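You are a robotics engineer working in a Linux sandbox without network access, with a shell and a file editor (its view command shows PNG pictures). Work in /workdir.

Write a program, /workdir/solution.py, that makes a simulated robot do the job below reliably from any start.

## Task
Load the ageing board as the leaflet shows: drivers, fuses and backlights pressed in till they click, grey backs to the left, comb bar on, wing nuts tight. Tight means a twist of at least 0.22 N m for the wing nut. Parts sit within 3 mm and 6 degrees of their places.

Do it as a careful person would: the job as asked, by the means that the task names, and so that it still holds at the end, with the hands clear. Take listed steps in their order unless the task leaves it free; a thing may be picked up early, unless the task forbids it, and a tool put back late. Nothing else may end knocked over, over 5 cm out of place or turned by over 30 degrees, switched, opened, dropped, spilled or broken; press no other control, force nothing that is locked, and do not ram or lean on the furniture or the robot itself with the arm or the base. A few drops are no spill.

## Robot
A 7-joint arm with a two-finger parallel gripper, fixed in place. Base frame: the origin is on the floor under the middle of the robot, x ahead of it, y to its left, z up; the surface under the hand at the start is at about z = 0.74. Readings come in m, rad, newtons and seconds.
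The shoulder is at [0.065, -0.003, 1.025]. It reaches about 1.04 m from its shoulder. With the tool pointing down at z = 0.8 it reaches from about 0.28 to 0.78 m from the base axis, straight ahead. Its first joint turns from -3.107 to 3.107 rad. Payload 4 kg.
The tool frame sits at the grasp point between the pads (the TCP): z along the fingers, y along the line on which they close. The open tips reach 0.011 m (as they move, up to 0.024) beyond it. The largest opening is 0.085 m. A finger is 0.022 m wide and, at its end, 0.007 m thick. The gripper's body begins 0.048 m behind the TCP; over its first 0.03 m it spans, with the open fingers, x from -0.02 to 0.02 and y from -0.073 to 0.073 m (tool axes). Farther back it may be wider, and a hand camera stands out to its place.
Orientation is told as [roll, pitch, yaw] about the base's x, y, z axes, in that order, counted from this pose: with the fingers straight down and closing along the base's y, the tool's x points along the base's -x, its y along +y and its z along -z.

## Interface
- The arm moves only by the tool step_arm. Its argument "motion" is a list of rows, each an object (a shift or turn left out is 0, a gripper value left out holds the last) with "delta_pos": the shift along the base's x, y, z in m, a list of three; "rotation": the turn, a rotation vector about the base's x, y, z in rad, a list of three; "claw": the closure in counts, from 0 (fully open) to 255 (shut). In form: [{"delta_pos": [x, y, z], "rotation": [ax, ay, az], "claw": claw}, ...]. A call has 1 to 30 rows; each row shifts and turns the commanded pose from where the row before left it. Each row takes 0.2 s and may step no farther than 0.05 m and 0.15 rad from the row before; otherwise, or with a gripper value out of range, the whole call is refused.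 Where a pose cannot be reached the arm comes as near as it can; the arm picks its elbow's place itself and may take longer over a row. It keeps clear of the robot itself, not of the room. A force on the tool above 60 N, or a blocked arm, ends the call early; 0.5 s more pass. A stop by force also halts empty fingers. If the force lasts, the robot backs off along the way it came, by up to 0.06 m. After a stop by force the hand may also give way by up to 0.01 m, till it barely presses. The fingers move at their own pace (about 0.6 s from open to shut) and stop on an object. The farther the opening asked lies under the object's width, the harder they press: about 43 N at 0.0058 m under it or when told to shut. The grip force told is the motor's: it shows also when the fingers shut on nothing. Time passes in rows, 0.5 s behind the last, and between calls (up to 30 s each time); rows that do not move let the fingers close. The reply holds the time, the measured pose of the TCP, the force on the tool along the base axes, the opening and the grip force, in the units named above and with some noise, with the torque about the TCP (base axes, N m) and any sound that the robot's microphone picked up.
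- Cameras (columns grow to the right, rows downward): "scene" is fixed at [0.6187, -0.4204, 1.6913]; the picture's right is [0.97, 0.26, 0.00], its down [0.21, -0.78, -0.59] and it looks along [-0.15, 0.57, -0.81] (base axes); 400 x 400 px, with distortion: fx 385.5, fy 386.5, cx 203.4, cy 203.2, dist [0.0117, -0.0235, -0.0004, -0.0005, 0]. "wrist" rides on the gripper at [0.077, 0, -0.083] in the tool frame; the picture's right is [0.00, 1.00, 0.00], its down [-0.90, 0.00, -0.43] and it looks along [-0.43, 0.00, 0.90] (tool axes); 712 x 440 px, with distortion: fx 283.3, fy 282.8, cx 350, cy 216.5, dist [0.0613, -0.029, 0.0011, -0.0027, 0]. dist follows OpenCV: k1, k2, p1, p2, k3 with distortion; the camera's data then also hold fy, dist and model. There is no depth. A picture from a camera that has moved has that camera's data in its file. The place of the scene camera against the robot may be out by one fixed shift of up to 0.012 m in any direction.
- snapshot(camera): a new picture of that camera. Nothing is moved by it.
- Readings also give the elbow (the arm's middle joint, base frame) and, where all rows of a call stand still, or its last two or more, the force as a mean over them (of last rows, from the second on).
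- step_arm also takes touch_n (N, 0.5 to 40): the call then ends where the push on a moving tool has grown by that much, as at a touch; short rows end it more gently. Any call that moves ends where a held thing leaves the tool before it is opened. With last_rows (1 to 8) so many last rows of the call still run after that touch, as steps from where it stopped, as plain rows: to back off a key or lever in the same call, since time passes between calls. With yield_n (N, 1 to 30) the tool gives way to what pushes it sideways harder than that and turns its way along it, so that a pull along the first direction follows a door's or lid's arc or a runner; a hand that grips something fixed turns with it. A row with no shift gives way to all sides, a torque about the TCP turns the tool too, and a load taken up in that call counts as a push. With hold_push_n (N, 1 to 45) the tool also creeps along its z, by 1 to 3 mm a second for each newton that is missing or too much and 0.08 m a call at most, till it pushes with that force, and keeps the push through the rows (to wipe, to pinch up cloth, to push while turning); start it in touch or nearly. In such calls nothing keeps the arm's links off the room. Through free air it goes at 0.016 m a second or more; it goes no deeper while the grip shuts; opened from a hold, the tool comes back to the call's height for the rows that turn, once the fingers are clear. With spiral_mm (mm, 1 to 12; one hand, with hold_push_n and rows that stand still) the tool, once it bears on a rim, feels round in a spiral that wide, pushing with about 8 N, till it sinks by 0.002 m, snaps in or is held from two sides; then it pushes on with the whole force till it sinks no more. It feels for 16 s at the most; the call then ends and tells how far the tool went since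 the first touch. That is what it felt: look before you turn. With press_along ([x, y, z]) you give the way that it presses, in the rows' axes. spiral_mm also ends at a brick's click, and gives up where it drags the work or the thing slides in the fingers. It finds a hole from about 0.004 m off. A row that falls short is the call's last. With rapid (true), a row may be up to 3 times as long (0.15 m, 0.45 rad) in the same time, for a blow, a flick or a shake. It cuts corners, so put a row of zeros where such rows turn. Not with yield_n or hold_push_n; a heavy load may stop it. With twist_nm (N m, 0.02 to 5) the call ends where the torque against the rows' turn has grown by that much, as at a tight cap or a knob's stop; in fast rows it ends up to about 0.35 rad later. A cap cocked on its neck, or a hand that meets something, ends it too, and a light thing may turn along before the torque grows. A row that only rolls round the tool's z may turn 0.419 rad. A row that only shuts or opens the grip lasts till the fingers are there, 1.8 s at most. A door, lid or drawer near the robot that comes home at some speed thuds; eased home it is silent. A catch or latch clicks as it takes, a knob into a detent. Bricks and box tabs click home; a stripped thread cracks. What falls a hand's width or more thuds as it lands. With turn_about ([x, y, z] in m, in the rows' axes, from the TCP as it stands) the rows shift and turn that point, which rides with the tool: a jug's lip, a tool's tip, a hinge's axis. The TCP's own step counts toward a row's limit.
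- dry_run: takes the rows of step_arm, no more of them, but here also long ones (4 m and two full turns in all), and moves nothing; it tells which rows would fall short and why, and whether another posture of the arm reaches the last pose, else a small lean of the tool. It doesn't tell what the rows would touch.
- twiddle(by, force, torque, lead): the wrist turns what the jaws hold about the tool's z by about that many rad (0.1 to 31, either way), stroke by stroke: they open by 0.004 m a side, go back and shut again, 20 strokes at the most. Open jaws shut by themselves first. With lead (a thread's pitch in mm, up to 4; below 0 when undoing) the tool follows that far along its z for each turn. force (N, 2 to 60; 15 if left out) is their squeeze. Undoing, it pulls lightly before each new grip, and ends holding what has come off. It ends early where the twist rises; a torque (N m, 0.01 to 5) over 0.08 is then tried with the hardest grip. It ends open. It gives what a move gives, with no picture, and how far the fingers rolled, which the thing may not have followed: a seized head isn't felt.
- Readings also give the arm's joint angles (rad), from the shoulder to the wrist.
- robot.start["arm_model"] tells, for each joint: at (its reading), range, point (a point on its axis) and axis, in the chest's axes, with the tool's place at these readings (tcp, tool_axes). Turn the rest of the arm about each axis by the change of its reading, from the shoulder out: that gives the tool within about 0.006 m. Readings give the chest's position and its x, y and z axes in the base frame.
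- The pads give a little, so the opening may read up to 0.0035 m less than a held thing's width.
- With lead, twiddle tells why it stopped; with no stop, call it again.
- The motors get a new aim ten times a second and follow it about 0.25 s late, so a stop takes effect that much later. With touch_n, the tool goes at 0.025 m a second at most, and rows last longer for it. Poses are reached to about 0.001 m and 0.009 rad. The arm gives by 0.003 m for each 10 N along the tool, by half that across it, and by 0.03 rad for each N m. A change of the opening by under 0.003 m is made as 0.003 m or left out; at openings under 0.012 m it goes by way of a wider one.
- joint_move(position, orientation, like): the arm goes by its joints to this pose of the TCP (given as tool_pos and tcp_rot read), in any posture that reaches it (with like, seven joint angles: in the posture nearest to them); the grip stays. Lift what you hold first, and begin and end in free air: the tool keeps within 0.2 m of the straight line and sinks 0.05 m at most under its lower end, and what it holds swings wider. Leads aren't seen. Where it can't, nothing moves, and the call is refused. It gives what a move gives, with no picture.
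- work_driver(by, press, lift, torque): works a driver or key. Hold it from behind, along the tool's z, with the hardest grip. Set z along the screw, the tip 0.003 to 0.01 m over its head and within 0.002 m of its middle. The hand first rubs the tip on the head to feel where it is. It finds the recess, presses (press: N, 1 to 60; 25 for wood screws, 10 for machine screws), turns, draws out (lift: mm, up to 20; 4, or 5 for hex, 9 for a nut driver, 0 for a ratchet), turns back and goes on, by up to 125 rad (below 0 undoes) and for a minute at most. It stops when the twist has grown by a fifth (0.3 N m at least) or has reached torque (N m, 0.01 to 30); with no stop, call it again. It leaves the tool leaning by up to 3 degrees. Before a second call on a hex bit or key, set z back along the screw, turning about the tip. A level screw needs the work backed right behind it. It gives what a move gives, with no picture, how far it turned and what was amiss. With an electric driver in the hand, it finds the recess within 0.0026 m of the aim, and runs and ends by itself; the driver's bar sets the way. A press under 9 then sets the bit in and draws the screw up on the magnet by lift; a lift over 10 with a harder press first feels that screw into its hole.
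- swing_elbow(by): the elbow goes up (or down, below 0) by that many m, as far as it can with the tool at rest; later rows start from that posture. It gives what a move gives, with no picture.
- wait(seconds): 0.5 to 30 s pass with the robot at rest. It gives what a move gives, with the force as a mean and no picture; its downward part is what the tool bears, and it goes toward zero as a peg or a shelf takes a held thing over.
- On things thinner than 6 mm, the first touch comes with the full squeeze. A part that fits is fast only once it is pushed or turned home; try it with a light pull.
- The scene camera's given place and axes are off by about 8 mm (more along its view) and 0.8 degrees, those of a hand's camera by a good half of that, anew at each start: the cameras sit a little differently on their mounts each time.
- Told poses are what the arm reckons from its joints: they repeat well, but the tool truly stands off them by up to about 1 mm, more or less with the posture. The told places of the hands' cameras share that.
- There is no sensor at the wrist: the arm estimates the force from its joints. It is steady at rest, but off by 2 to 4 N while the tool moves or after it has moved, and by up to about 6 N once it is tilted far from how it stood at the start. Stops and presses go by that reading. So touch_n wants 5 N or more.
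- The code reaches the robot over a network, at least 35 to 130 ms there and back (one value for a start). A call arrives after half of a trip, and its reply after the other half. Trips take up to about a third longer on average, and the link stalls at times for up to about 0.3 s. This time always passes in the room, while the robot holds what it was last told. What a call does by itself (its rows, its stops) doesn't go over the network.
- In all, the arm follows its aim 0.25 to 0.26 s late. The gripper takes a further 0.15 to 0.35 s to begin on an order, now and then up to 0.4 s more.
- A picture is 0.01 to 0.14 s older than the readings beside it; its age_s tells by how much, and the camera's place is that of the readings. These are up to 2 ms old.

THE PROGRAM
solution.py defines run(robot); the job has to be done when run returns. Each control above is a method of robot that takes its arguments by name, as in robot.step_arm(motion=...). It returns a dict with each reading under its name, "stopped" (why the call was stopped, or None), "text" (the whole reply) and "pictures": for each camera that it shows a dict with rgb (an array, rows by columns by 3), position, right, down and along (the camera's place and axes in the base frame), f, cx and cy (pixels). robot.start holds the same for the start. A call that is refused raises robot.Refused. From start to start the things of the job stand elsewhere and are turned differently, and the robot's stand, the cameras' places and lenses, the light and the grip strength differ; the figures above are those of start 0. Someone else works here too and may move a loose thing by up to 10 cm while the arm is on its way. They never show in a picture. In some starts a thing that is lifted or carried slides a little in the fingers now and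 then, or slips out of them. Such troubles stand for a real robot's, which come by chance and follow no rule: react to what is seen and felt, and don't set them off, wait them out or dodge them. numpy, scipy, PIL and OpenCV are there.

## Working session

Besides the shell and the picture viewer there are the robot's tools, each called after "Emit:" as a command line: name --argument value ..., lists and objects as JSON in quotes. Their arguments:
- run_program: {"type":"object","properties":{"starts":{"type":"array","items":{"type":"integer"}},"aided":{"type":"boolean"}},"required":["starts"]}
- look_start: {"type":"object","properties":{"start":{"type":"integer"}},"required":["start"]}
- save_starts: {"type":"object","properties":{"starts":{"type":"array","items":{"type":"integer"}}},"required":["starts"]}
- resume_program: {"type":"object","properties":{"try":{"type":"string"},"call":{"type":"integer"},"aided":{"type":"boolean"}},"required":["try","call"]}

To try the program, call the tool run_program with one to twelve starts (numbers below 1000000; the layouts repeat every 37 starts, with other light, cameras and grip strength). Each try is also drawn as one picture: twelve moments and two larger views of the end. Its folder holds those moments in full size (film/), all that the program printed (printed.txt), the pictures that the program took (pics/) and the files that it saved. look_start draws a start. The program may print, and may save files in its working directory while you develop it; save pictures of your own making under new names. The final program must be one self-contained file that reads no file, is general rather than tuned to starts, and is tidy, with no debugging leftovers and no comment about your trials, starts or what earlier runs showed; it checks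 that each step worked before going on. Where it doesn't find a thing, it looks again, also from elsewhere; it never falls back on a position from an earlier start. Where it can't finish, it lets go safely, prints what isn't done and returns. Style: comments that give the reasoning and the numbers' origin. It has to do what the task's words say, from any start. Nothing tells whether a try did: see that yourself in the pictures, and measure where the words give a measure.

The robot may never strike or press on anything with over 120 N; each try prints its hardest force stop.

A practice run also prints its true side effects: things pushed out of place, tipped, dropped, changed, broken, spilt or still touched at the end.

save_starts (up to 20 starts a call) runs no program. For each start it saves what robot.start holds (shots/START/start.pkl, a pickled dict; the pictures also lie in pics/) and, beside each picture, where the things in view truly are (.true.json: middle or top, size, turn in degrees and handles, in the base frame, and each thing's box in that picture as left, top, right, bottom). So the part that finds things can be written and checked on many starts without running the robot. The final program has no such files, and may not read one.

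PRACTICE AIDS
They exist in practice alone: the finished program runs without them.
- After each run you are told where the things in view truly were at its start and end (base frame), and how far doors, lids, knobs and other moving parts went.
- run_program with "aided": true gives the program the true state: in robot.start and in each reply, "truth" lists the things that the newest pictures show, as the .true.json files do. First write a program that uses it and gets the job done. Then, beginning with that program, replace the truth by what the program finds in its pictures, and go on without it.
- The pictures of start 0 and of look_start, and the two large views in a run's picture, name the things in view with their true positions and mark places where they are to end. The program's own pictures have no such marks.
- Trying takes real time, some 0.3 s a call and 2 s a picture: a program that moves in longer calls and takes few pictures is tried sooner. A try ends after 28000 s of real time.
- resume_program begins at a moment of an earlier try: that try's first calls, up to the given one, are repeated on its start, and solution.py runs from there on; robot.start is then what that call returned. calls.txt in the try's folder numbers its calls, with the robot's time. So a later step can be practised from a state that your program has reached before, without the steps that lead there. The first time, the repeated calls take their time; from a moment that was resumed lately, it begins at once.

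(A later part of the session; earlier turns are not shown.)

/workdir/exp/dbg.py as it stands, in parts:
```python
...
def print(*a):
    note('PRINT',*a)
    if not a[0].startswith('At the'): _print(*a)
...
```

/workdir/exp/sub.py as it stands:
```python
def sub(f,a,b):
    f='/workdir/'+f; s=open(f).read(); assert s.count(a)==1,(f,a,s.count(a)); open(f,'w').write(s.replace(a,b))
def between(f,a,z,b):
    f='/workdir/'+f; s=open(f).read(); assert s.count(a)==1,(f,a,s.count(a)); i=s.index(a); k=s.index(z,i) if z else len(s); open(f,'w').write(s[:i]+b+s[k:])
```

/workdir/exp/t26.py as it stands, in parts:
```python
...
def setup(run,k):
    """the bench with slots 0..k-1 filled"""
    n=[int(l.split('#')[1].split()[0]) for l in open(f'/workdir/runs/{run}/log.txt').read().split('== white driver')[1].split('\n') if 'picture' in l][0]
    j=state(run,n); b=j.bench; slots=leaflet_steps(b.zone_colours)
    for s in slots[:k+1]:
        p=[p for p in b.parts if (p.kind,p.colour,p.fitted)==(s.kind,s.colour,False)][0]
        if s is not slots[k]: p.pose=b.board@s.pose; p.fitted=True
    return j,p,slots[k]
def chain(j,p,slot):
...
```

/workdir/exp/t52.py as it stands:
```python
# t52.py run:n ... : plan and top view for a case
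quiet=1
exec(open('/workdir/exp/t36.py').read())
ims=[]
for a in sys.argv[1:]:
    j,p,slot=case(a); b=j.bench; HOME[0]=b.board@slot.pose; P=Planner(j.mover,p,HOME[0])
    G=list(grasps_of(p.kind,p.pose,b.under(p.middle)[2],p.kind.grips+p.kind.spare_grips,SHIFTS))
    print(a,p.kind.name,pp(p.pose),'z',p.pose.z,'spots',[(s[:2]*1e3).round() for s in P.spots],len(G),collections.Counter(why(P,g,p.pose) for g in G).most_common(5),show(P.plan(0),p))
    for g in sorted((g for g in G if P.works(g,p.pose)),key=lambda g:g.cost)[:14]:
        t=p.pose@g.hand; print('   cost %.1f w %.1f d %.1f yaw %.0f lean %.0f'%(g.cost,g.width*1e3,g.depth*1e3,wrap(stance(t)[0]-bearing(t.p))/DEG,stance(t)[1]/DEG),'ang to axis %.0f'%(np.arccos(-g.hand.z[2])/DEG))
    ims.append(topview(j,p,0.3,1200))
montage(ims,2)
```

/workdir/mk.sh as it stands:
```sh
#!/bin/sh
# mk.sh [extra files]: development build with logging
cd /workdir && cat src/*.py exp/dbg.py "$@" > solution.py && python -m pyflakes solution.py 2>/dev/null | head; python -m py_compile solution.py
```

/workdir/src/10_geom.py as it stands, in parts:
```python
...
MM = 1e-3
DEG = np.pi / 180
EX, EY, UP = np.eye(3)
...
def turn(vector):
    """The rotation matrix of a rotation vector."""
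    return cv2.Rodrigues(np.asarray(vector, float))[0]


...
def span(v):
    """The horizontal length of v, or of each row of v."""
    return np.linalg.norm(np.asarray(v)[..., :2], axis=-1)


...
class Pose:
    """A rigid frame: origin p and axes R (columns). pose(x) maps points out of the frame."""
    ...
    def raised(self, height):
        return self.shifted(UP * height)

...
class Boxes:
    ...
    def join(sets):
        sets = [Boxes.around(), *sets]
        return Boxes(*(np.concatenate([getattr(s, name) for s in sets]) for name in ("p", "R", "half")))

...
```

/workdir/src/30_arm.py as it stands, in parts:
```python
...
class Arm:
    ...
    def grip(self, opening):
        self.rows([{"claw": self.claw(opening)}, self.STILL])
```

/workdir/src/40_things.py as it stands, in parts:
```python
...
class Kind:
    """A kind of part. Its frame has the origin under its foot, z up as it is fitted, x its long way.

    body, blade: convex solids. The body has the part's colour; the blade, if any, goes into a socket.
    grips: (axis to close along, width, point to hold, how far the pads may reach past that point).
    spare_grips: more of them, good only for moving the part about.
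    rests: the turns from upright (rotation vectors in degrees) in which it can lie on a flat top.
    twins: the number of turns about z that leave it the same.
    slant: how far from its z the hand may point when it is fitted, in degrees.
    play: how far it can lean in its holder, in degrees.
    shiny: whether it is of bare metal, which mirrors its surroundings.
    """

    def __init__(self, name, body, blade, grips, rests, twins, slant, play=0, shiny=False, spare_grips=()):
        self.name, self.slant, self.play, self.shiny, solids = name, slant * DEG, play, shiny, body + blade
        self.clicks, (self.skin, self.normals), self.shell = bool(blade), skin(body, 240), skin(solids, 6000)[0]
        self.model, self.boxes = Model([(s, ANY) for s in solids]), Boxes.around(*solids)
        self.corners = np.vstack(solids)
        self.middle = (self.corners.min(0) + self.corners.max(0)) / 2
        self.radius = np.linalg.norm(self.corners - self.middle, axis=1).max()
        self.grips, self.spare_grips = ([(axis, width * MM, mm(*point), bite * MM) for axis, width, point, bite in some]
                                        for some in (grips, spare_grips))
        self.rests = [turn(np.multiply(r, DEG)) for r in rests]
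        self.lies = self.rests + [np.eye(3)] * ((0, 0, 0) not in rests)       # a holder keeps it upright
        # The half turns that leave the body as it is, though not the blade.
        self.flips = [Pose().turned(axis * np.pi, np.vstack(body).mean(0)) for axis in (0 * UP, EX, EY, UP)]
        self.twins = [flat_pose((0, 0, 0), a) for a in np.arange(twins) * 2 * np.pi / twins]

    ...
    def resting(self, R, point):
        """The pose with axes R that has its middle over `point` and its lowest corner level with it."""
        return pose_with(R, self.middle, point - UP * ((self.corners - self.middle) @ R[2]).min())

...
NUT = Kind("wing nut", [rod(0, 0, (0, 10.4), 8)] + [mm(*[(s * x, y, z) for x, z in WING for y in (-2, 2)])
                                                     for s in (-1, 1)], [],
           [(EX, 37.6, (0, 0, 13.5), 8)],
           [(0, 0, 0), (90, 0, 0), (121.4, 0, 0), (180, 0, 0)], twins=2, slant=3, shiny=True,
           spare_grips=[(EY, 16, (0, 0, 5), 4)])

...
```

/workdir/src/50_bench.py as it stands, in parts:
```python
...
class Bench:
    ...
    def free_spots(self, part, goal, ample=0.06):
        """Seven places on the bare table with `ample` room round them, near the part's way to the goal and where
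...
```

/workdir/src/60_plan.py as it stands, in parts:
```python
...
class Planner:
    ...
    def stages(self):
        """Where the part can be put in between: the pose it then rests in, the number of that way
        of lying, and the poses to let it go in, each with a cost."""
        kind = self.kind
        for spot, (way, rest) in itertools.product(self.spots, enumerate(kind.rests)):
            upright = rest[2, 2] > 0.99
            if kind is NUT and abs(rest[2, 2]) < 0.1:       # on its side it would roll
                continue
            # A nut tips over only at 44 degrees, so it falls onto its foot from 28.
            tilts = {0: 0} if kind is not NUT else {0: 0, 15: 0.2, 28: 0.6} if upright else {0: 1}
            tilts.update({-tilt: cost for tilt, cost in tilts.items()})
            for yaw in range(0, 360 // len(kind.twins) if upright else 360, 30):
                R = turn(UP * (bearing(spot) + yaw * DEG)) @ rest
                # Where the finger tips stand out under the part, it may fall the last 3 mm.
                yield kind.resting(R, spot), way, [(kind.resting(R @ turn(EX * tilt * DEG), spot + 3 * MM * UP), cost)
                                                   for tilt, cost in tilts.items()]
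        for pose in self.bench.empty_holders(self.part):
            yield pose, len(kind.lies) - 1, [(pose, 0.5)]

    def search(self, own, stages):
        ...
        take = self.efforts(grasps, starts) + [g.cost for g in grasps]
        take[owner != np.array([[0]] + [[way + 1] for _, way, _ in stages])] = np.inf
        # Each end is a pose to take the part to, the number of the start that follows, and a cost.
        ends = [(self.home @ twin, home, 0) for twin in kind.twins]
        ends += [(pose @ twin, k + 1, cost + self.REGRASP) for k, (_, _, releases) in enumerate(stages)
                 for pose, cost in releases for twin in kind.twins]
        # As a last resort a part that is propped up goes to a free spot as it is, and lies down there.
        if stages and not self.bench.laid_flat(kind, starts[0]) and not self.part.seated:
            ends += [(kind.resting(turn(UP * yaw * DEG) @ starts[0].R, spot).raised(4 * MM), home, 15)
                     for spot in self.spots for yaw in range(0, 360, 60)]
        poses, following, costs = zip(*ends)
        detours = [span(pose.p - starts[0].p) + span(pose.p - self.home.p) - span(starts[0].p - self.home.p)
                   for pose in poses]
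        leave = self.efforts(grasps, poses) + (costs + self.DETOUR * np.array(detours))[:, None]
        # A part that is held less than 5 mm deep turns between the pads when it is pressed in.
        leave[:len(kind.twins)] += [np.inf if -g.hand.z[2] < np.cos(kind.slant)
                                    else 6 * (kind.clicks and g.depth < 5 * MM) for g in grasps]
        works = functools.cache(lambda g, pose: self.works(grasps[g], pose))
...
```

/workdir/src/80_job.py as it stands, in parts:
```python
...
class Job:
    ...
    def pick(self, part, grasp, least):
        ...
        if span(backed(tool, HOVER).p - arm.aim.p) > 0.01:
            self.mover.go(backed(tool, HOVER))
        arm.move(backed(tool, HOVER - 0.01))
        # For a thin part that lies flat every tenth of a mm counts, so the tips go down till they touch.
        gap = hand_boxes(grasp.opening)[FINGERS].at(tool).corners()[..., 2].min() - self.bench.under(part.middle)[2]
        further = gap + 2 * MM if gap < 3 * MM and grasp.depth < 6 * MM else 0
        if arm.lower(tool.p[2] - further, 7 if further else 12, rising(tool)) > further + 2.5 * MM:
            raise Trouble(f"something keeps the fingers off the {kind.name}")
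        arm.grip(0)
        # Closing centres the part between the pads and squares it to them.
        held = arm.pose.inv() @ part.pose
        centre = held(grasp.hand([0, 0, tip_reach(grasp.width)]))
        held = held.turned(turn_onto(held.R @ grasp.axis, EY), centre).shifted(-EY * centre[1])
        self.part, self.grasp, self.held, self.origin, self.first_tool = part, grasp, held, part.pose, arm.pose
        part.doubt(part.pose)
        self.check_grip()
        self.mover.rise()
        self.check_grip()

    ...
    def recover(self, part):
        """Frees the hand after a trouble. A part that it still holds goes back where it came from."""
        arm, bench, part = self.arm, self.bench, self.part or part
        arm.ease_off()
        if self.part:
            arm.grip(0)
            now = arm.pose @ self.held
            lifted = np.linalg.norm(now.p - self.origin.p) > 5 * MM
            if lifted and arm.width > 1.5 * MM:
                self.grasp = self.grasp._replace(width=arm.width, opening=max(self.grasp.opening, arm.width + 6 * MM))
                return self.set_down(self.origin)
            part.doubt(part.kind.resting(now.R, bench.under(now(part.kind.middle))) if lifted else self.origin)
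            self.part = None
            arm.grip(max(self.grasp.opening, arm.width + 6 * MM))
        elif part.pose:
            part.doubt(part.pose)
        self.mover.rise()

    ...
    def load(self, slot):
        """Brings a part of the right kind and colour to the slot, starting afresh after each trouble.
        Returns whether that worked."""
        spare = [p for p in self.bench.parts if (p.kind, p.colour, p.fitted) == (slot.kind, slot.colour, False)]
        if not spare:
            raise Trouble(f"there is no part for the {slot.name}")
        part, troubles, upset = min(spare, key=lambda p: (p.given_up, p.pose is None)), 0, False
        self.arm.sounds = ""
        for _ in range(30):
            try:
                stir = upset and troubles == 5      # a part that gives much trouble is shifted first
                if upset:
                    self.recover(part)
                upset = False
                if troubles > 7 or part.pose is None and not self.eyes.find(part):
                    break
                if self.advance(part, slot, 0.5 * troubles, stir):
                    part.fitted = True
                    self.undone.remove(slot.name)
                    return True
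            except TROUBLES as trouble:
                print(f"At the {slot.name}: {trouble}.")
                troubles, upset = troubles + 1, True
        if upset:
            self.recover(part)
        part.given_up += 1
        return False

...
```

```bash
cd /workdir && cp -r src old/src_039 && python - <<'E'
exec(open('exp/sub.py').read())
sub('src/40_things.py','rests: the turns from upright (rotation vectors in degrees) in which it can lie on a flat top.','rests: the turns from upright (in degrees about its x, y and z in turn) in which it can lie on a flat top.')
sub('src/40_things.py','self.rests = [turn(np.multiply(r, DEG)) for r in rests]','self.rests = list(Rotation.from_euler("XYZ", rests, degrees=True).as_matrix())')
sub('src/40_things.py','''           [(0, 0, 0), (90, 0, 0), (121.4, 0, 0), (180, 0, 0)], twins=2, slant=3, shiny=True,
           spare_grips=[(EY, 16, (0, 0, 5), 4)])''','''           [(0, 0, 0), (90, 0, 0), (90, 0, 17), (90, 0, -17), (121.4, 0, 0), (180, 0, 0)], twins=2, slant=3,
           shiny=True, spare_grips=[(EY, 16, (0, 0, 5), 4)])''')
sub('src/60_plan.py','if kind is NUT and abs(rest[2, 2]) < 0.1:       # on its side it would roll','if kind is NUT and rest[2, 1] > 0.99:       # on its hub alone it would roll onto a wing')
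sub('src/60_plan.py','''            ends += [(kind.resting(turn(UP * yaw * DEG) @ starts[0].R, spot).raised(4 * MM), home, 15)
                     for spot in self.spots for yaw in range(0, 360, 60)]''','''            ends += [(kind.resting(turn(UP * yaw * DEG) @ starts[0].R, spot).raised(4 * MM), home, 15)
                     for spot in self.spots if span(spot - starts[0].p) > 0.04 for yaw in range(0, 360, 60)]''')
sub('src/80_job.py','''        arm.grip(0)
        # Closing centres''','''        arm.grip(grasp.width - 8 * MM)      # the full force, but not the travel to wedge a part under a pad
        # Closing centres''')
sub('src/80_job.py','''            arm.grip(0)
            now = arm.pose @ self.held
            lifted = np.linalg.norm(now.p - self.origin.p) > 5 * MM
            if lifted and arm.width > 1.5 * MM:
''','''            now = arm.pose @ self.held
            if lifted := np.linalg.norm(now.p - self.origin.p) > 5 * MM:
                arm.grip(0)
            if lifted and arm.width > 1.5 * MM:
''')
sub('src/80_job.py','''        for _ in range(30):
            try:
                stir = upset and troubles == 5      # a part that gives much trouble is shifted first
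''','''        for step in range(1, 31):
            try:
                # A part that gives much trouble, or gets no nearer to its slot, is shifted first.
                stir = upset and troubles == 5 or step % 10 == 0
''')
E
time python exp/t52.py 039s163:830 039s192:880 039s192:900 039s193:600| grep -v "^   cost"; grep -n "arm.width\|\.width" src/*.py | grep -v "grasp.width\|g.width"
```

```text
039s163:830 wing nut [511.4 121.2 747. ] [ 92.4 -17.  -89.6] z [-0.999 -0.044  0.007] spots [array([500., 120.]), array([420., 200.]), array([360., 280.]), array([560.,  40.]), array([680., 360.]), array([600., 440.]), array([120., 620.])] 649 [('hit:l1+pad', 273), ('hit:pad', 108), ('hit:l1+l2+pad', 101), ('strain', 79), ('ok', 30)] w=37/47 d=3.6 yaw -11 lean 0 roll -0 -> stage yaw 90 lean 0 tilt 90
039s192:880 wing nut [700.4 -44.8 750.3] [ 89.9 -17.1 -88.6] z [-1.    -0.005  0.023] spots [array([520.,  40.]), array([440., 100.]), array([380., 180.]), array([160., 520.]), array([ 640., -100.]), array([420., 600.]), array([ 60., 500.])] 639 [('hit:l1+pad', 278), ('hit:pad', 102), ('hit:l1+l2+pad', 88), ('strain', 63), ('ok', 26)] w=37/47 d=3.4 yaw 4 lean 0 roll 0 -> stage yaw 90 lean 1 tilt 90
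039s192:900 wing nut [538.1  61.5 746.5] [-62.5  16.8  88.6] z [-0.883 -0.468  0.023] spots [array([520.,  40.]), array([440., 100.]), array([380., 180.]), array([160., 520.]), array([ 60., 500.]), array([420., 600.]), array([280., 640.])] 708 [('hit:l1+pad', 265), ('hit:pad', 105), ('strain', 83), ('hit:l1+l2+pad', 51), ('ok', 39)] w=37/47 d=4.2 yaw 22 lean 0 roll 0 -> stage yaw 90 lean 1 tilt 90
039s193:600 wing nut [589.8  25.2 747.5] [-59.8 -17.3  89.2] z [-0.866 -0.499  0.013] spots [array([460., 160.]), array([380., 240.]), array([300., 320.]), array([ 20., 580.]), array([580.,  20.]), array([540., 480.]), array([ 80., 660.])] 654 [('hit:l1+pad', 263), ('hit:pad', 107), ('strain', 73), ('hit:l1+l2+pad', 58), ('ok', 38)] w=37/47 d=3.6 yaw 28 lean 0 roll 0 -> stage yaw 91 lean 1 tilt 90
src/60_plan.py:68:        hand = hand_boxes(arm.width) + hand_boxes(opening or arm.width) + load
src/70_eyes.py:28:        return View(picture, hand_boxes(self.arm.width)[IN_VIEW].at(self.arm.pose), self.gain, self.mount)
src/70_eyes.py:273:        pads = tool([0, 0, tip_reach(self.arm.width) - 5 * MM])
src/80_job.py:137:            if lifted and arm.width > 1.5 * MM:
src/80_job.py:138:                self.grasp = self.grasp._replace(width=arm.width, opening=max(self.grasp.opening, arm.width + 6 * MM))
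src/80_job.py:142:            arm.grip(max(self.grasp.opening, arm.width + 6 * MM))
src/80_job.py:242:                if abs(arm.width - hub) > 3 * MM:
real	0m40.833s
user	0m40.404s
sys	0m0.580s
```

```bash
cd /workdir && nproc; cat > exp/mc3.py <<'E'
# mc3.py from to: chains of plans from random rests near free spots
quiet=1
exec(open('/workdir/exp/t36.py').read())
RUNS=['039_start%d'%s for s in (163,186,187,191,192,193)]
for seed in range(int(sys.argv[1]),int(sys.argv[2]),int(sys.argv[3])):
    rng=np.random.default_rng(seed)
    k=[18,19,18,19,1,4,10,15,19,18,2][seed%11]
    j,p,slot=setup(RUNS[seed%len(RUNS)],k); b=j.bench
    if p.pose is None: p.pose=Pose([.5,0,.74])
    spots=b.free_spots(p,b.board.p); spot=spots[rng.integers(len(spots))]
    i=rng.integers(len(p.kind.rests)); p.pose=p.kind.resting(turn(UP*rng.uniform(0,6.28))@p.kind.rests[i],spot); p.measured=True
    c=chain(j,p,slot)
    print(seed,'OK ' if 'HOME' in c[-1] else 'BAD',p.kind.name,i,len(c),'' if 'HOME' in c[-1] and len(c)<4 else ' | '.join(c),flush=True)
E
for i in 0 1 2 3; do OMP_NUM_THREADS=1 timeout 560 python exp/mc3.py $i 132 4 > /tmp/mc3_$i.txt 2>&1 & done; wait; cat /tmp/mc3_*.txt | sort -n | awk '{c[$2]++} length($0)>40{print} END{for(k in c)print k,c[k]}' | cut -c1-520
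```

```text
2
27 OK  fuse 2 4 w=5/15 d=11.0 yaw -7 lean -5 roll -0 -> stage yaw -90 lean -5 tilt 180 (26s) | w=5/15 d=8.9 yaw -91 lean 60 roll -0 -> stage yaw -0 lean -30 tilt 90 (14s) | w=5/15 d=11.0 yaw 0 lean -5 roll -0 -> stage yaw -91 lean -5 tilt 90 (8s) | w=5/15 d=6.8 yaw -93 lean 65 roll 0 -> HOME yaw -73 lean -25 tilt 0 (9s)
BAD 2
OK 130
```

```bash
cd /workdir && cat /tmp/mc3_*.txt | grep BAD | cut -c1-500; cat /tmp/mc3_*.txt | awk '{k=$3" "$4" "$5" "$6; c[k]++} END{for(k in c)print k,c[k]}' | sort | head -50
```

```text
28 BAD backlight 3 1 None (17s)
127 BAD backlight 0 1 None (1s)
backlight 0 1 None 1
backlight 0 2  1
backlight 0 3  1
backlight 1 3  2
backlight 2 3  3
backlight 3 1 None 1
backlight 3 2  1
backlight 3 3  2
driver 0 1  1
driver 0 2  3
driver 1 1  3
driver 1 2  7
driver 2 2  7
driver 2 3  3
fuse 0 3  3
fuse 1 2  3
fuse 2 2  1
fuse 2 3  4
fuse 2 4 w=5/15 1
spacer tube 0 1 3
spacer tube 1 1 3
spacer tube 1 2 6
wing nut 0 1 9
wing nut 0 2 2
wing nut 1 2 7
wing nut 1 3 4
wing nut 2 2 10
wing nut 3 2 8
wing nut 3 3 3
wing nut 4 2 5
wing nut 4 3 9
wing nut 5 3 15
```

```bash
cd /workdir && ./mk.sh && awk 'length>120{print FILENAME":"FNR}' src/*.py
```

```text
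(no output)
```

Emit:
run_program --starts '[163,196,197,198,199,200,201,202,203,204,205,206]'

```text
start 163: the program ran to its end; ended at 1880 s after 877 calls; force stops 0; side effects: none; picture: runs/040_start163/film.png
truly, at the start (base frame, m): blue comb bar middle [0.449, 0.158, 0.747], turned 146.0 degrees; silver spacer tube middle [0.754, 0.168, 0.785], turned -45.0 degrees; silver spacer tube middle [0.811, 0.111, 0.785], turned -45.0 degrees; white plug-in backlight middle [0.282, 0.524, 0.786], turned -45.0 degrees; white plug-in backlight middle [0.291, 0.621, 0.786], turned -45.0 degrees; white plug-in backlight middle [0.277, 0.423, 0.786], turned -45.0 degrees; green plug-in backlight middle [0.185, 0.515, 0.786], turned -45.0 degrees; green plug-in backlight middle [0.383, 0.529, 0.786], turned -45.0 degrees; green plug-in backlight middle [0.236, 0.57, 0.786], turned -45.0 degrees; orange plug-in backlight middle [0.337, 0.575, 0.786], turned -45.0 degrees; orange plug-in backlight middle [0.33, 0.476, 0.786], turned -45.0 degrees; orange plug-in backlight middle [0.231, 0.469, 0.786], turned -45.0 degrees; green driver block middle [0.626, 0.422, 0.747], turned -122.0 degrees; orange driver block middle [0.82, -0.072, 0.747], turned -93.0 degrees; white driver block middle [0.687, 0.165, 0.751], turned 161.0 degrees; purple fuse middle [0.668, 0.102, 0.757], turned -45.0 degrees
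truly, at the end (base frame, m): blue comb bar middle [0.536, 0.324, 0.851], turned 135.0 degrees; silver spacer tube middle [0.436, 0.423, 0.803], turned -45.0 degrees; silver spacer tube middle [0.634, 0.225, 0.803], turned -75.0 degrees; white plug-in backlight middle [0.481, 0.379, 0.807], turned -45.0 degrees; white plug-in backlight middle [0.5, 0.361, 0.806], turned -45.0 degrees; white plug-in backlight middle [0.462, 0.397, 0.806], turned -45.0 degrees; green plug-in backlight middle [0.536, 0.324, 0.806], turned -45.0 degrees; green plug-in backlight middle [0.518, 0.342, 0.806], turned -45.0 degrees; green plug-in backlight middle [0.554, 0.305, 0.806], turned -45.0 degrees; orange plug-in backlight middle [0.61, 0.25, 0.806], turned -45.0 degrees; orange plug-in backlight middle [0.572, 0.287, 0.806], turned -45.0 degrees; orange plug-in backlight middle [0.591, 0.269, 0.806], turned -45.0 degrees; green driver block middle [0.484, 0.296, 0.779], turned -45.0 degrees; orange driver block middle [0.54, 0.241, 0.779], turned -45.0 degrees; white driver block middle [0.429, 0.351, 0.779], turned 135.0 degrees; purple fuse middle [0.454, 0.326, 0.775], turned -45.0 degrees
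The board is loaded.

start 196: the program ran to its end; ended at 1653 s after 815 calls; force stops 0; side effects: none; picture: runs/040_start196/film.png
truly, at the start (base frame, m): blue comb bar middle [0.345, 0.233, 0.747], turned -50.0 degrees; silver spacer tube middle [0.684, 0.168, 0.785], turned -45.0 degrees; silver spacer tube middle [0.74, 0.111, 0.785], turned -45.0 degrees; white plug-in backlight middle [0.211, 0.524, 0.786], turned -45.0 degrees; white plug-in backlight middle [0.22, 0.621, 0.786], turned -45.0 degrees; white plug-in backlight middle [0.206, 0.423, 0.786], turned -45.0 degrees; green plug-in backlight middle [0.114, 0.515, 0.786], turned -45.0 degrees; green plug-in backlight middle [0.312, 0.529, 0.786], turned -45.0 degrees; green plug-in backlight middle [0.165, 0.57, 0.786], turned -45.0 degrees; orange plug-in backlight middle [0.266, 0.575, 0.786], turned -45.0 degrees; orange plug-in backlight middle [0.259, 0.476, 0.786], turned -45.0 degrees; orange plug-in backlight middle [0.16, 0.469, 0.786], turned -45.0 degrees; green driver block middle [0.712, -0.074, 0.747], turned -103.0 degrees; orange driver block middle [0.754, 0.061, 0.751], turned -54.0 degrees; white driver block middle [0.663, 0.338, 0.747], turned 96.0 degrees; purple fuse middle [0.597, 0.102, 0.757], turned -45.0 degrees
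truly, at the end (base frame, m): blue comb bar middle [0.466, 0.324, 0.851], turned -45.0 degrees; silver spacer tube middle [0.367, 0.423, 0.803], turned -45.0 degrees; silver spacer tube middle [0.564, 0.225, 0.803], turned -75.0 degrees; white plug-in backlight middle [0.41, 0.379, 0.806], turned -45.0 degrees; white plug-in backlight middle [0.428, 0.36, 0.806], turned -45.0 degrees; white plug-in backlight middle [0.392, 0.397, 0.806], turned -45.0 degrees; green plug-in backlight middle [0.466, 0.324, 0.806], turned -45.0 degrees; green plug-in backlight middle [0.447, 0.342, 0.807], turned -45.0 degrees; green plug-in backlight middle [0.483, 0.305, 0.806], turned -45.0 degrees; orange plug-in backlight middle [0.539, 0.25, 0.806], turned -45.0 degrees; orange plug-in backlight middle [0.502, 0.287, 0.807], turned -45.0 degrees; orange plug-in backlight middle [0.52, 0.269, 0.806], turned -45.0 degrees; green driver block middle [0.414, 0.296, 0.779], turned -45.0 degrees; orange driver block middle [0.469, 0.241, 0.779], turned -45.0 degrees; white driver block middle [0.359, 0.351, 0.779], turned -45.0 degrees; purple fuse middle [0.384, 0.326, 0.775], turned 135.0 degrees
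The board is loaded.

start 197: the program ran to its end; ended at 2002 s after 956 calls; force stops 0; side effects: none; picture: runs/040_start197/film.png
truly, at the start (base frame, m): blue comb bar middle [0.44, 0.244, 0.747], turned 117.0 degrees; silver spacer tube middle [0.79, 0.203, 0.785], turned -45.0 degrees; silver spacer tube middle [0.846, 0.146, 0.785], turned -45.0 degrees; white plug-in backlight middle [0.317, 0.559, 0.786], turned -45.0 degrees; white plug-in backlight middle [0.326, 0.657, 0.786], turned -45.0 degrees; white plug-in backlight middle [0.312, 0.459, 0.786], turned -45.0 degrees; green plug-in backlight middle [0.22, 0.551, 0.786], turned -45.0 degrees; green plug-in backlight middle [0.418, 0.565, 0.786], turned -45.0 degrees; green plug-in backlight middle [0.271, 0.605, 0.786], turned -45.0 degrees; orange plug-in backlight middle [0.372, 0.611, 0.786], turned -45.0 degrees; orange plug-in backlight middle [0.365, 0.512, 0.786], turned -45.0 degrees; orange plug-in backlight middle [0.266, 0.505, 0.786], turned -45.0 degrees; green driver block middle [0.868, -0.003, 0.747], turned 174.0 degrees; orange driver block middle [0.656, -0.037, 0.747], turned 143.0 degrees; white driver block middle [0.598, 0.059, 0.747], turned 80.0 degrees; purple fuse middle [0.703, 0.138, 0.757], turned -45.0 degrees
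truly, at the end (base frame, m): blue comb bar middle [0.572, 0.359, 0.851], turned -45.0 degrees; silver spacer tube middle [0.473, 0.458, 0.803], turned -45.0 degrees; silver spacer tube middle [0.671, 0.26, 0.803], turned -105.0 degrees; white plug-in backlight middle [0.516, 0.414, 0.806], turned -44.0 degrees; white plug-in backlight middle [0.534, 0.396, 0.806], turned -45.0 degrees; white plug-in backlight middle [0.498, 0.432, 0.806], turned -45.0 degrees; green plug-in backlight middle [0.571, 0.359, 0.806], turned -45.0 degrees; green plug-in backlight middle [0.553, 0.377, 0.806], turned -45.0 degrees; green plug-in backlight middle [0.59, 0.341, 0.806], turned -45.0 degrees; orange plug-in backlight middle [0.645, 0.286, 0.806], turned -45.0 degrees; orange plug-in backlight middle [0.608, 0.322, 0.806], turned -45.0 degrees; orange plug-in backlight middle [0.627, 0.304, 0.806], turned -45.0 degrees; green driver block middle [0.52, 0.332, 0.779], turned -45.0 degrees; orange driver block middle [0.575, 0.276, 0.779], turned 135.0 degrees; white driver block middle [0.465, 0.387, 0.779], turned -45.0 degrees; purple fuse middle [0.49, 0.361, 0.775], turned -45.0 degrees
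The board is loaded.

start 198: the program ran to its end; ended at 1734 s after 847 calls; force stops 0; side effects: none; picture: runs/040_start198/film.png
truly, at the start (base frame, m): blue comb bar middle [0.364, 0.253, 0.747], turned -35.0 degrees; silver spacer tube middle [0.754, 0.168, 0.785], turned -45.0 degrees; silver spacer tube middle [0.811, 0.111, 0.785], turned -45.0 degrees; white plug-in backlight middle [0.282, 0.524, 0.786], turned -45.0 degrees; white plug-in backlight middle [0.291, 0.621, 0.786], turned -45.0 degrees; white plug-in backlight middle [0.277, 0.423, 0.786], turned -45.0 degrees; green plug-in backlight middle [0.185, 0.515, 0.786], turned -45.0 degrees; green plug-in backlight middle [0.383, 0.53, 0.786], turned -45.0 degrees; green plug-in backlight middle [0.236, 0.57, 0.786], turned -45.0 degrees; orange plug-in backlight middle [0.337, 0.575, 0.786], turned -45.0 degrees; orange plug-in backlight middle [0.33, 0.476, 0.786], turned -45.0 degrees; orange plug-in backlight middle [0.231, 0.469, 0.786], turned -45.0 degrees; green driver block middle [0.724, 0.3, 0.747], turned -171.0 degrees; orange driver block middle [0.871, 0.3, 0.747], turned 145.0 degrees; white driver block middle [0.783, 0.145, 0.751], turned -179.0 degrees; purple fuse middle [0.668, 0.102, 0.757], turned -45.0 degrees
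truly, at the end (base frame, m): blue comb bar middle [0.537, 0.324, 0.851], turned -45.0 degrees; silver spacer tube middle [0.437, 0.423, 0.803], turned -45.0 degrees; silver spacer tube middle [0.635, 0.225, 0.803], turned -75.0 degrees; white plug-in backlight middle [0.481, 0.379, 0.806], turned -45.0 degrees; white plug-in backlight middle [0.499, 0.36, 0.806], turned -45.0 degrees; white plug-in backlight middle [0.462, 0.397, 0.806], turned -45.0 degrees; green plug-in backlight middle [0.536, 0.324, 0.806], turned -45.0 degrees; green plug-in backlight middle [0.517, 0.342, 0.806], turned -45.0 degrees; green plug-in backlight middle [0.554, 0.305, 0.806], turned -45.0 degrees; orange plug-in backlight middle [0.609, 0.25, 0.806], turned -45.0 degrees; orange plug-in backlight middle [0.572, 0.287, 0.806], turned -45.0 degrees; orange plug-in backlight middle [0.591, 0.268, 0.806], turned -45.0 degrees; green driver block middle [0.484, 0.296, 0.779], turned -45.0 degrees; orange driver block middle [0.54, 0.241, 0.779], turned -45.0 degrees; white driver block middle [0.429, 0.351, 0.779], turned -45.0 degrees; purple fuse middle [0.454, 0.326, 0.775], turned -45.0 degrees
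The board is loaded.

start 199: the program ran to its end; ended at 3 s after 2 calls; force stops 0; side effects: none; picture: runs/040_start199/film.png
truly, at the start (base frame, m): blue comb bar middle [0.296, 0.35, 0.747], turned -34.0 degrees; silver spacer tube middle [0.719, 0.274, 0.785], turned -45.0 degrees; silver spacer tube middle [0.776, 0.217, 0.785], turned -45.0 degrees; white plug-in backlight middle [0.247, 0.63, 0.786], turned -45.0 degrees; white plug-in backlight middle [0.255, 0.727, 0.786], turned -45.0 degrees; white plug-in backlight middle [0.241, 0.529, 0.786], turned -45.0 degrees; green plug-in backlight middle [0.149, 0.621, 0.786], turned -45.0 degrees; green plug-in backlight middle [0.347, 0.636, 0.786], turned -45.0 degrees; green plug-in backlight middle [0.201, 0.676, 0.786], turned -45.0 degrees; orange plug-in backlight middle [0.301, 0.682, 0.786], turned -45.0 degrees; orange plug-in backlight middle [0.294, 0.583, 0.786], turned -45.0 degrees; orange plug-in backlight middle [0.195, 0.575, 0.786], turned -45.0 degrees; green driver block middle [0.395, 0.373, 0.747], turned -99.0 degrees; orange driver block middle [0.659, 0.286, 0.75], turned -45.0 degrees; white driver block middle [0.828, 0.241, 0.747], turned 63.0 degrees; purple fuse middle [0.633, 0.208, 0.757], turned -45.0 degrees
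truly, at the end (base frame, m): blue comb bar middle [0.296, 0.35, 0.747], turned -34.0 degrees; silver spacer tube middle [0.719, 0.274, 0.785], turned -45.0 degrees; silver spacer tube middle [0.776, 0.217, 0.785], turned -45.0 degrees; white plug-in backlight middle [0.247, 0.63, 0.786], turned -45.0 degrees; white plug-in backlight middle [0.255, 0.727, 0.786], turned -45.0 degrees; white plug-in backlight middle [0.241, 0.529, 0.786], turned -45.0 degrees; green plug-in backlight middle [0.149, 0.621, 0.786], turned -45.0 degrees; green plug-in backlight middle [0.347, 0.636, 0.786], turned -45.0 degrees; green plug-in backlight middle [0.201, 0.676, 0.786], turned -45.0 degrees; orange plug-in backlight middle [0.301, 0.682, 0.786], turned -45.0 degrees; orange plug-in backlight middle [0.294, 0.583, 0.786], turned -45.0 degrees; orange plug-in backlight middle [0.195, 0.575, 0.786], turned -45.0 degrees; green driver block middle [0.395, 0.373, 0.747], turned -99.0 degrees; orange driver block middle [0.659, 0.286, 0.75], turned -45.0 degrees; white driver block middle [0.828, 0.241, 0.747], turned 63.0 degrees; purple fuse middle [0.633, 0.208, 0.757], turned -45.0 degrees
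Stopped: the arm does not reach.
Not done: the whole job

start 200: the program ran to its end; ended at 2893 s after 1382 calls; force stops 0; side effects: none; picture: runs/040_start200/film.png
truly, at the start (base frame, m): blue comb bar middle [0.449, 0.158, 0.747], turned 146.0 degrees; silver spacer tube middle [0.754, 0.168, 0.785], turned -45.0 degrees; silver spacer tube middle [0.811, 0.111, 0.785], turned -45.0 degrees; white plug-in backlight middle [0.282, 0.524, 0.786], turned -45.0 degrees; white plug-in backlight middle [0.291, 0.621, 0.786], turned -45.0 degrees; white plug-in backlight middle [0.277, 0.423, 0.786], turned -45.0 degrees; green plug-in backlight middle [0.185, 0.515, 0.786], turned -45.0 degrees; green plug-in backlight middle [0.383, 0.529, 0.786], turned -45.0 degrees; green plug-in backlight middle [0.236, 0.57, 0.786], turned -45.0 degrees; orange plug-in backlight middle [0.337, 0.575, 0.786], turned -45.0 degrees; orange plug-in backlight middle [0.33, 0.476, 0.786], turned -45.0 degrees; orange plug-in backlight middle [0.231, 0.469, 0.786], turned -45.0 degrees; green driver block middle [0.626, 0.422, 0.747], turned -122.0 degrees; orange driver block middle [0.82, -0.072, 0.747], turned -93.0 degrees; white driver block middle [0.687, 0.165, 0.751], turned 161.0 degrees; purple fuse middle [0.668, 0.102, 0.757], turned -45.0 degrees
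truly, at the end (base frame, m): blue comb bar middle [0.537, 0.324, 0.851], turned 135.0 degrees; silver spacer tube middle [0.437, 0.423, 0.803], turned -25.0 degrees; silver spacer tube middle [0.635, 0.224, 0.803], turned -75.0 degrees; white plug-in backlight middle [0.48, 0.379, 0.806], turned -45.0 degrees; white plug-in backlight middle [0.499, 0.36, 0.806], turned -45.0 degrees; white plug-in backlight middle [0.462, 0.397, 0.806], turned -45.0 degrees; green plug-in backlight middle [0.536, 0.324, 0.807], turned -45.0 degrees; green plug-in backlight middle [0.517, 0.342, 0.806], turned -45.0 degrees; green plug-in backlight middle [0.554, 0.305, 0.806], turned -45.0 degrees; orange plug-in backlight middle [0.609, 0.25, 0.806], turned -45.0 degrees; orange plug-in backlight middle [0.573, 0.287, 0.807], turned -45.0 degrees; orange plug-in backlight middle [0.591, 0.268, 0.807], turned -45.0 degrees; green driver block middle [0.484, 0.296, 0.779], turned -45.0 degrees; orange driver block middle [0.54, 0.241, 0.779], turned -45.0 degrees; white driver block middle [0.429, 0.351, 0.779], turned 135.0 degrees; purple fuse middle [0.455, 0.326, 0.775], turned -45.0 degrees
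Stopped: the left wing nut could not be fitted.
Not done: left wing nut

start 201: the program ran to its end; ended at 1939 s after 976 calls; force stops 0; side effects: none; picture: runs/040_start201/film.png
truly, at the start (base frame, m): blue comb bar middle [0.337, 0.272, 0.747], turned -57.0 degrees; silver spacer tube middle [0.719, 0.203, 0.785], turned -45.0 degrees; silver spacer tube middle [0.776, 0.146, 0.785], turned -45.0 degrees; white plug-in backlight middle [0.247, 0.559, 0.786], turned -45.0 degrees; white plug-in backlight middle [0.255, 0.657, 0.786], turned -45.0 degrees; white plug-in backlight middle [0.241, 0.459, 0.786], turned -45.0 degrees; green plug-in backlight middle [0.149, 0.551, 0.786], turned -45.0 degrees; green plug-in backlight middle [0.347, 0.565, 0.786], turned -45.0 degrees; green plug-in backlight middle [0.201, 0.605, 0.786], turned -45.0 degrees; orange plug-in backlight middle [0.301, 0.611, 0.786], turned -45.0 degrees; orange plug-in backlight middle [0.294, 0.512, 0.786], turned -45.0 degrees; orange plug-in backlight middle [0.195, 0.505, 0.786], turned -45.0 degrees; green driver block middle [0.685, -0.081, 0.747], turned 39.0 degrees; orange driver block middle [0.782, 0.254, 0.747], turned -143.0 degrees; white driver block middle [0.882, 0.197, 0.747], turned 61.0 degrees; purple fuse middle [0.633, 0.138, 0.757], turned -45.0 degrees
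truly, at the end (base frame, m): blue comb bar middle [0.501, 0.359, 0.851], turned 135.0 degrees; silver spacer tube middle [0.6, 0.261, 0.803], turned -75.0 degrees; white plug-in backlight middle [0.446, 0.414, 0.806], turned -45.0 degrees; white plug-in backlight middle [0.464, 0.396, 0.806], turned -45.0 degrees; white plug-in backlight middle [0.427, 0.433, 0.806], turned -45.0 degrees; green plug-in backlight middle [0.5, 0.359, 0.806], turned -45.0 degrees; green plug-in backlight middle [0.482, 0.377, 0.806], turned -45.0 degrees; green plug-in backlight middle [0.519, 0.34, 0.806], turned -45.0 degrees; orange plug-in backlight middle [0.574, 0.285, 0.806], turned -45.0 degrees; orange plug-in backlight middle [0.537, 0.322, 0.807], turned -45.0 degrees; orange plug-in backlight middle [0.556, 0.304, 0.806], turned -45.0 degrees; green driver block middle [0.449, 0.332, 0.779], turned -45.0 degrees; orange driver block middle [0.504, 0.276, 0.779], turned -45.0 degrees; white driver block middle [0.394, 0.387, 0.779], turned 135.0 degrees; purple fuse middle [0.42, 0.361, 0.775], turned -45.0 degrees; purple fuse middle [0.474, 0.306, 0.775], turned -45.0 degrees
The board is loaded.

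start 202: the program ran to its end; ended at 1550 s after 786 calls; force stops 0; side effects: none; picture: runs/040_start202/film.png
truly, at the start (base frame, m): blue comb bar middle [0.398, 0.228, 0.747], turned 149.0 degrees; silver spacer tube middle [0.754, 0.168, 0.785], turned -45.0 degrees; silver spacer tube middle [0.811, 0.111, 0.785], turned -45.0 degrees; white plug-in backlight middle [0.282, 0.524, 0.786], turned -45.0 degrees; white plug-in backlight middle [0.291, 0.621, 0.786], turned -45.0 degrees; white plug-in backlight middle [0.277, 0.423, 0.786], turned -45.0 degrees; green plug-in backlight middle [0.185, 0.515, 0.786], turned -45.0 degrees; green plug-in backlight middle [0.383, 0.53, 0.786], turned -45.0 degrees; green plug-in backlight middle [0.236, 0.57, 0.786], turned -45.0 degrees; orange plug-in backlight middle [0.337, 0.575, 0.786], turned -45.0 degrees; orange plug-in backlight middle [0.33, 0.476, 0.786], turned -45.0 degrees; orange plug-in backlight middle [0.231, 0.469, 0.786], turned -45.0 degrees; green driver block middle [0.535, 0.095, 0.747], turned 103.0 degrees; orange driver block middle [0.597, 0.131, 0.747], turned -19.0 degrees; white driver block middle [0.712, -0.127, 0.747], turned -127.0 degrees; wing nut middle [0.661, 0.029, 0.752], turned 34.0 degrees
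truly, at the end (base frame, m): blue comb bar middle [0.536, 0.324, 0.851], turned 135.0 degrees; silver spacer tube middle [0.437, 0.423, 0.803], turned -45.0 degrees; silver spacer tube middle [0.635, 0.225, 0.803], turned -75.0 degrees; white plug-in backlight middle [0.481, 0.379, 0.806], turned -45.0 degrees; white plug-in backlight middle [0.499, 0.361, 0.806], turned -45.0 degrees; white plug-in backlight middle [0.462, 0.397, 0.806], turned -45.0 degrees; green plug-in backlight middle [0.536, 0.324, 0.806], turned -45.0 degrees; green plug-in backlight middle [0.517, 0.342, 0.806], turned -45.0 degrees; green plug-in backlight middle [0.554, 0.305, 0.807], turned -45.0 degrees; orange plug-in backlight middle [0.609, 0.25, 0.806], turned -45.0 degrees; orange plug-in backlight middle [0.572, 0.287, 0.807], turned -45.0 degrees; orange plug-in backlight middle [0.591, 0.268, 0.806], turned -45.0 degrees; green driver block middle [0.484, 0.296, 0.779], turned -45.0 degrees; orange driver block middle [0.54, 0.241, 0.779], turned -45.0 degrees; white driver block middle [0.429, 0.351, 0.779], turned -45.0 degrees; purple fuse middle [0.455, 0.326, 0.775], turned -45.0 degrees
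The board is loaded.

start 203: the program ran to its end; ended at 1787 s after 958 calls; force stops 0; side effects: none; picture: runs/040_start203/film.png
truly, at the start (base frame, m): blue comb bar middle [0.416, 0.194, 0.747], turned -23.0 degrees; silver spacer tube middle [0.79, 0.132, 0.785], turned -45.0 degrees; silver spacer tube middle [0.846, 0.076, 0.785], turned -45.0 degrees; white plug-in backlight middle [0.317, 0.489, 0.786], turned -45.0 degrees; white plug-in backlight middle [0.326, 0.586, 0.786], turned -45.0 degrees; white plug-in backlight middle [0.312, 0.388, 0.786], turned -45.0 degrees; green plug-in backlight middle [0.22, 0.48, 0.786], turned -45.0 degrees; green plug-in backlight middle [0.418, 0.494, 0.786], turned -45.0 degrees; green plug-in backlight middle [0.271, 0.535, 0.786], turned -45.0 degrees; orange plug-in backlight middle [0.372, 0.54, 0.786], turned -45.0 degrees; orange plug-in backlight middle [0.365, 0.441, 0.786], turned -45.0 degrees; orange plug-in backlight middle [0.266, 0.434, 0.786], turned -45.0 degrees; green driver block middle [0.586, 0.059, 0.747], turned 152.0 degrees; orange driver block middle [0.843, 0.279, 0.747], turned -102.0 degrees; white driver block middle [0.772, 0.221, 0.747], turned 27.0 degrees; purple fuse middle [0.703, 0.067, 0.757], turned -45.0 degrees
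truly, at the end (base frame, m): blue comb bar middle [0.571, 0.289, 0.851], turned -45.0 degrees; silver spacer tube middle [0.67, 0.19, 0.803], turned -105.0 degrees; white plug-in backlight middle [0.516, 0.343, 0.806], turned -45.0 degrees; white plug-in backlight middle [0.534, 0.325, 0.806], turned -45.0 degrees; green plug-in backlight middle [0.571, 0.288, 0.806], turned -45.0 degrees; green plug-in backlight middle [0.553, 0.307, 0.806], turned -45.0 degrees; green plug-in backlight middle [0.59, 0.27, 0.806], turned -45.0 degrees; orange plug-in backlight middle [0.645, 0.215, 0.806], turned -45.0 degrees; orange plug-in backlight middle [0.608, 0.252, 0.806], turned -45.0 degrees; orange plug-in backlight middle [0.627, 0.234, 0.806], turned -45.0 degrees; green driver block middle [0.52, 0.261, 0.779], turned -45.0 degrees; orange driver block middle [0.575, 0.206, 0.779], turned -45.0 degrees; white driver block middle [0.465, 0.316, 0.779], turned -45.0 degrees; purple fuse middle [0.49, 0.291, 0.775], turned -45.0 degrees; purple fuse middle [0.545, 0.236, 0.775], turned -45.0 degrees; purple fuse middle [0.6, 0.18, 0.775], turned -45.0 degrees
The board is loaded.

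start 204: the program ran to its end; ended at 1766 s after 863 calls; force stops 0; side effects: none; picture: runs/040_start204/film.png
truly, at the start (base frame, m): blue comb bar middle [0.392, 0.21, 0.747], turned -52.0 degrees; silver spacer tube middle [0.754, 0.168, 0.785], turned -45.0 degrees; silver spacer tube middle [0.811, 0.111, 0.785], turned -45.0 degrees; white plug-in backlight middle [0.282, 0.524, 0.786], turned -45.0 degrees; white plug-in backlight middle [0.291, 0.621, 0.786], turned -45.0 degrees; white plug-in backlight middle [0.277, 0.423, 0.786], turned -45.0 degrees; green plug-in backlight middle [0.185, 0.515, 0.786], turned -45.0 degrees; green plug-in backlight middle [0.383, 0.529, 0.786], turned -45.0 degrees; green plug-in backlight middle [0.236, 0.57, 0.786], turned -45.0 degrees; orange plug-in backlight middle [0.337, 0.575, 0.786], turned -45.0 degrees; orange plug-in backlight middle [0.33, 0.476, 0.786], turned -45.0 degrees; orange plug-in backlight middle [0.231, 0.469, 0.786], turned -45.0 degrees; green driver block middle [0.634, -0.036, 0.747], turned -18.0 degrees; orange driver block middle [0.539, 0.077, 0.747], turned -106.0 degrees; white driver block middle [0.786, 0.19, 0.75], turned -131.0 degrees; purple fuse middle [0.668, 0.102, 0.757], turned -45.0 degrees
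truly, at the end (base frame, m): blue comb bar middle [0.536, 0.324, 0.851], turned -45.0 degrees; silver spacer tube middle [0.635, 0.225, 0.803], turned -75.0 degrees; white plug-in backlight middle [0.481, 0.379, 0.806], turned -45.0 degrees; white plug-in backlight middle [0.499, 0.36, 0.806], turned -45.0 degrees; white plug-in backlight middle [0.462, 0.398, 0.807], turned -45.0 degrees; green plug-in backlight middle [0.536, 0.324, 0.806], turned -45.0 degrees; green plug-in backlight middle [0.517, 0.342, 0.806], turned -45.0 degrees; green plug-in backlight middle [0.554, 0.305, 0.806], turned -45.0 degrees; orange plug-in backlight middle [0.609, 0.25, 0.806], turned -45.0 degrees; orange plug-in backlight middle [0.573, 0.287, 0.806], turned -45.0 degrees; orange plug-in backlight middle [0.591, 0.268, 0.806], turned -45.0 degrees; green driver block middle [0.484, 0.296, 0.779], turned -45.0 degrees; orange driver block middle [0.54, 0.241, 0.779], turned -45.0 degrees; white driver block middle [0.429, 0.351, 0.779], turned -45.0 degrees; purple fuse middle [0.455, 0.326, 0.775], turned 135.0 degrees; purple fuse middle [0.51, 0.271, 0.775], turned -45.0 degrees
The board is loaded.

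start 205: the program ran to its end; ended at 2007 s after 963 calls; force stops 0; side effects: none; picture: runs/040_start205/film.png
truly, at the start (base frame, m): blue comb bar middle [0.352, 0.172, 0.747], turned -50.0 degrees; silver spacer tube middle [0.684, 0.168, 0.785], turned -45.0 degrees; silver spacer tube middle [0.74, 0.111, 0.785], turned -45.0 degrees; white plug-in backlight middle [0.211, 0.524, 0.786], turned -45.0 degrees; white plug-in backlight middle [0.22, 0.621, 0.786], turned -45.0 degrees; white plug-in backlight middle [0.206, 0.423, 0.786], turned -45.0 degrees; green plug-in backlight middle [0.114, 0.515, 0.786], turned -45.0 degrees; green plug-in backlight middle [0.312, 0.53, 0.786], turned -45.0 degrees; green plug-in backlight middle [0.165, 0.57, 0.786], turned -45.0 degrees; orange plug-in backlight middle [0.266, 0.575, 0.786], turned -45.0 degrees; orange plug-in backlight middle [0.259, 0.476, 0.786], turned -45.0 degrees; orange plug-in backlight middle [0.16, 0.469, 0.786], turned -45.0 degrees; green driver block middle [0.68, 0.312, 0.747], turned 48.0 degrees; orange driver block middle [0.419, 0.187, 0.747], turned -33.0 degrees; white driver block middle [0.751, 0.158, 0.749], turned -134.0 degrees; purple fuse middle [0.597, 0.102, 0.757], turned -45.0 degrees
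truly, at the end (base frame, m): blue comb bar middle [0.466, 0.324, 0.851], turned -45.0 degrees; silver spacer tube middle [0.366, 0.423, 0.803], turned -45.0 degrees; silver spacer tube middle [0.564, 0.225, 0.803], turned -75.0 degrees; white plug-in backlight middle [0.41, 0.379, 0.806], turned -45.0 degrees; white plug-in backlight middle [0.429, 0.361, 0.806], turned -45.0 degrees; white plug-in backlight middle [0.392, 0.397, 0.807], turned -45.0 degrees; green plug-in backlight middle [0.465, 0.324, 0.807], turned -45.0 degrees; green plug-in backlight middle [0.447, 0.342, 0.806], turned -45.0 degrees; green plug-in backlight middle [0.483, 0.305, 0.806], turned -45.0 degrees; orange plug-in backlight middle [0.538, 0.25, 0.806], turned -45.0 degrees; orange plug-in backlight middle [0.502, 0.287, 0.806], turned -45.0 degrees; orange plug-in backlight middle [0.52, 0.268, 0.806], turned -45.0 degrees; green driver block middle [0.414, 0.296, 0.779], turned -45.0 degrees; orange driver block middle [0.469, 0.241, 0.779], turned -45.0 degrees; white driver block middle [0.359, 0.351, 0.779], turned 135.0 degrees; purple fuse middle [0.384, 0.326, 0.775], turned 135.0 degrees
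The board is loaded.

start 206: the program ran to its end; ended at 1598 s after 813 calls; force stops 0; side effects: none; picture: runs/040_start206/film.png
truly, at the start (base frame, m): blue comb bar middle [0.322, 0.214, 0.747], turned -32.0 degrees; silver spacer tube middle [0.719, 0.132, 0.785], turned -45.0 degrees; silver spacer tube middle [0.776, 0.076, 0.785], turned -45.0 degrees; white plug-in backlight middle [0.247, 0.489, 0.786], turned -45.0 degrees; white plug-in backlight middle [0.255, 0.586, 0.786], turned -45.0 degrees; white plug-in backlight middle [0.241, 0.388, 0.786], turned -45.0 degrees; green plug-in backlight middle [0.149, 0.48, 0.786], turned -45.0 degrees; green plug-in backlight middle [0.347, 0.494, 0.786], turned -45.0 degrees; green plug-in backlight middle [0.201, 0.535, 0.786], turned -45.0 degrees; orange plug-in backlight middle [0.301, 0.54, 0.786], turned -45.0 degrees; orange plug-in backlight middle [0.294, 0.441, 0.786], turned -45.0 degrees; orange plug-in backlight middle [0.195, 0.434, 0.786], turned -45.0 degrees; green driver block middle [0.665, -0.171, 0.747], turned -67.0 degrees; orange driver block middle [0.702, -0.133, 0.747], turned 12.0 degrees; white driver block middle [0.902, 0.019, 0.747], turned -10.0 degrees; purple fuse middle [0.633, 0.067, 0.757], turned -45.0 degrees
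truly, at the end (base frame, m): blue comb bar middle [0.501, 0.288, 0.851], turned -45.0 degrees; silver spacer tube middle [0.401, 0.387, 0.803], turned -45.0 degrees; silver spacer tube middle [0.599, 0.19, 0.803], turned -75.0 degrees; white plug-in backlight middle [0.445, 0.343, 0.806], turned -45.0 degrees; white plug-in backlight middle [0.464, 0.325, 0.806], turned -45.0 degrees; white plug-in backlight middle [0.427, 0.362, 0.807], turned -45.0 degrees; green plug-in backlight middle [0.501, 0.288, 0.807], turned -45.0 degrees; green plug-in backlight middle [0.482, 0.307, 0.806], turned -45.0 degrees; green plug-in backlight middle [0.519, 0.27, 0.806], turned -45.0 degrees; orange plug-in backlight middle [0.574, 0.214, 0.806], turned -45.0 degrees; orange plug-in backlight middle [0.537, 0.251, 0.806], turned -45.0 degrees; orange plug-in backlight middle [0.556, 0.233, 0.806], turned -45.0 degrees; green driver block middle [0.449, 0.261, 0.779], turned -45.0 degrees; orange driver block middle [0.504, 0.206, 0.779], turned -45.0 degrees; white driver block middle [0.394, 0.316, 0.779], turned -45.0 degrees; purple fuse middle [0.419, 0.291, 0.776], turned -45.0 degrees
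The board is loaded.
```

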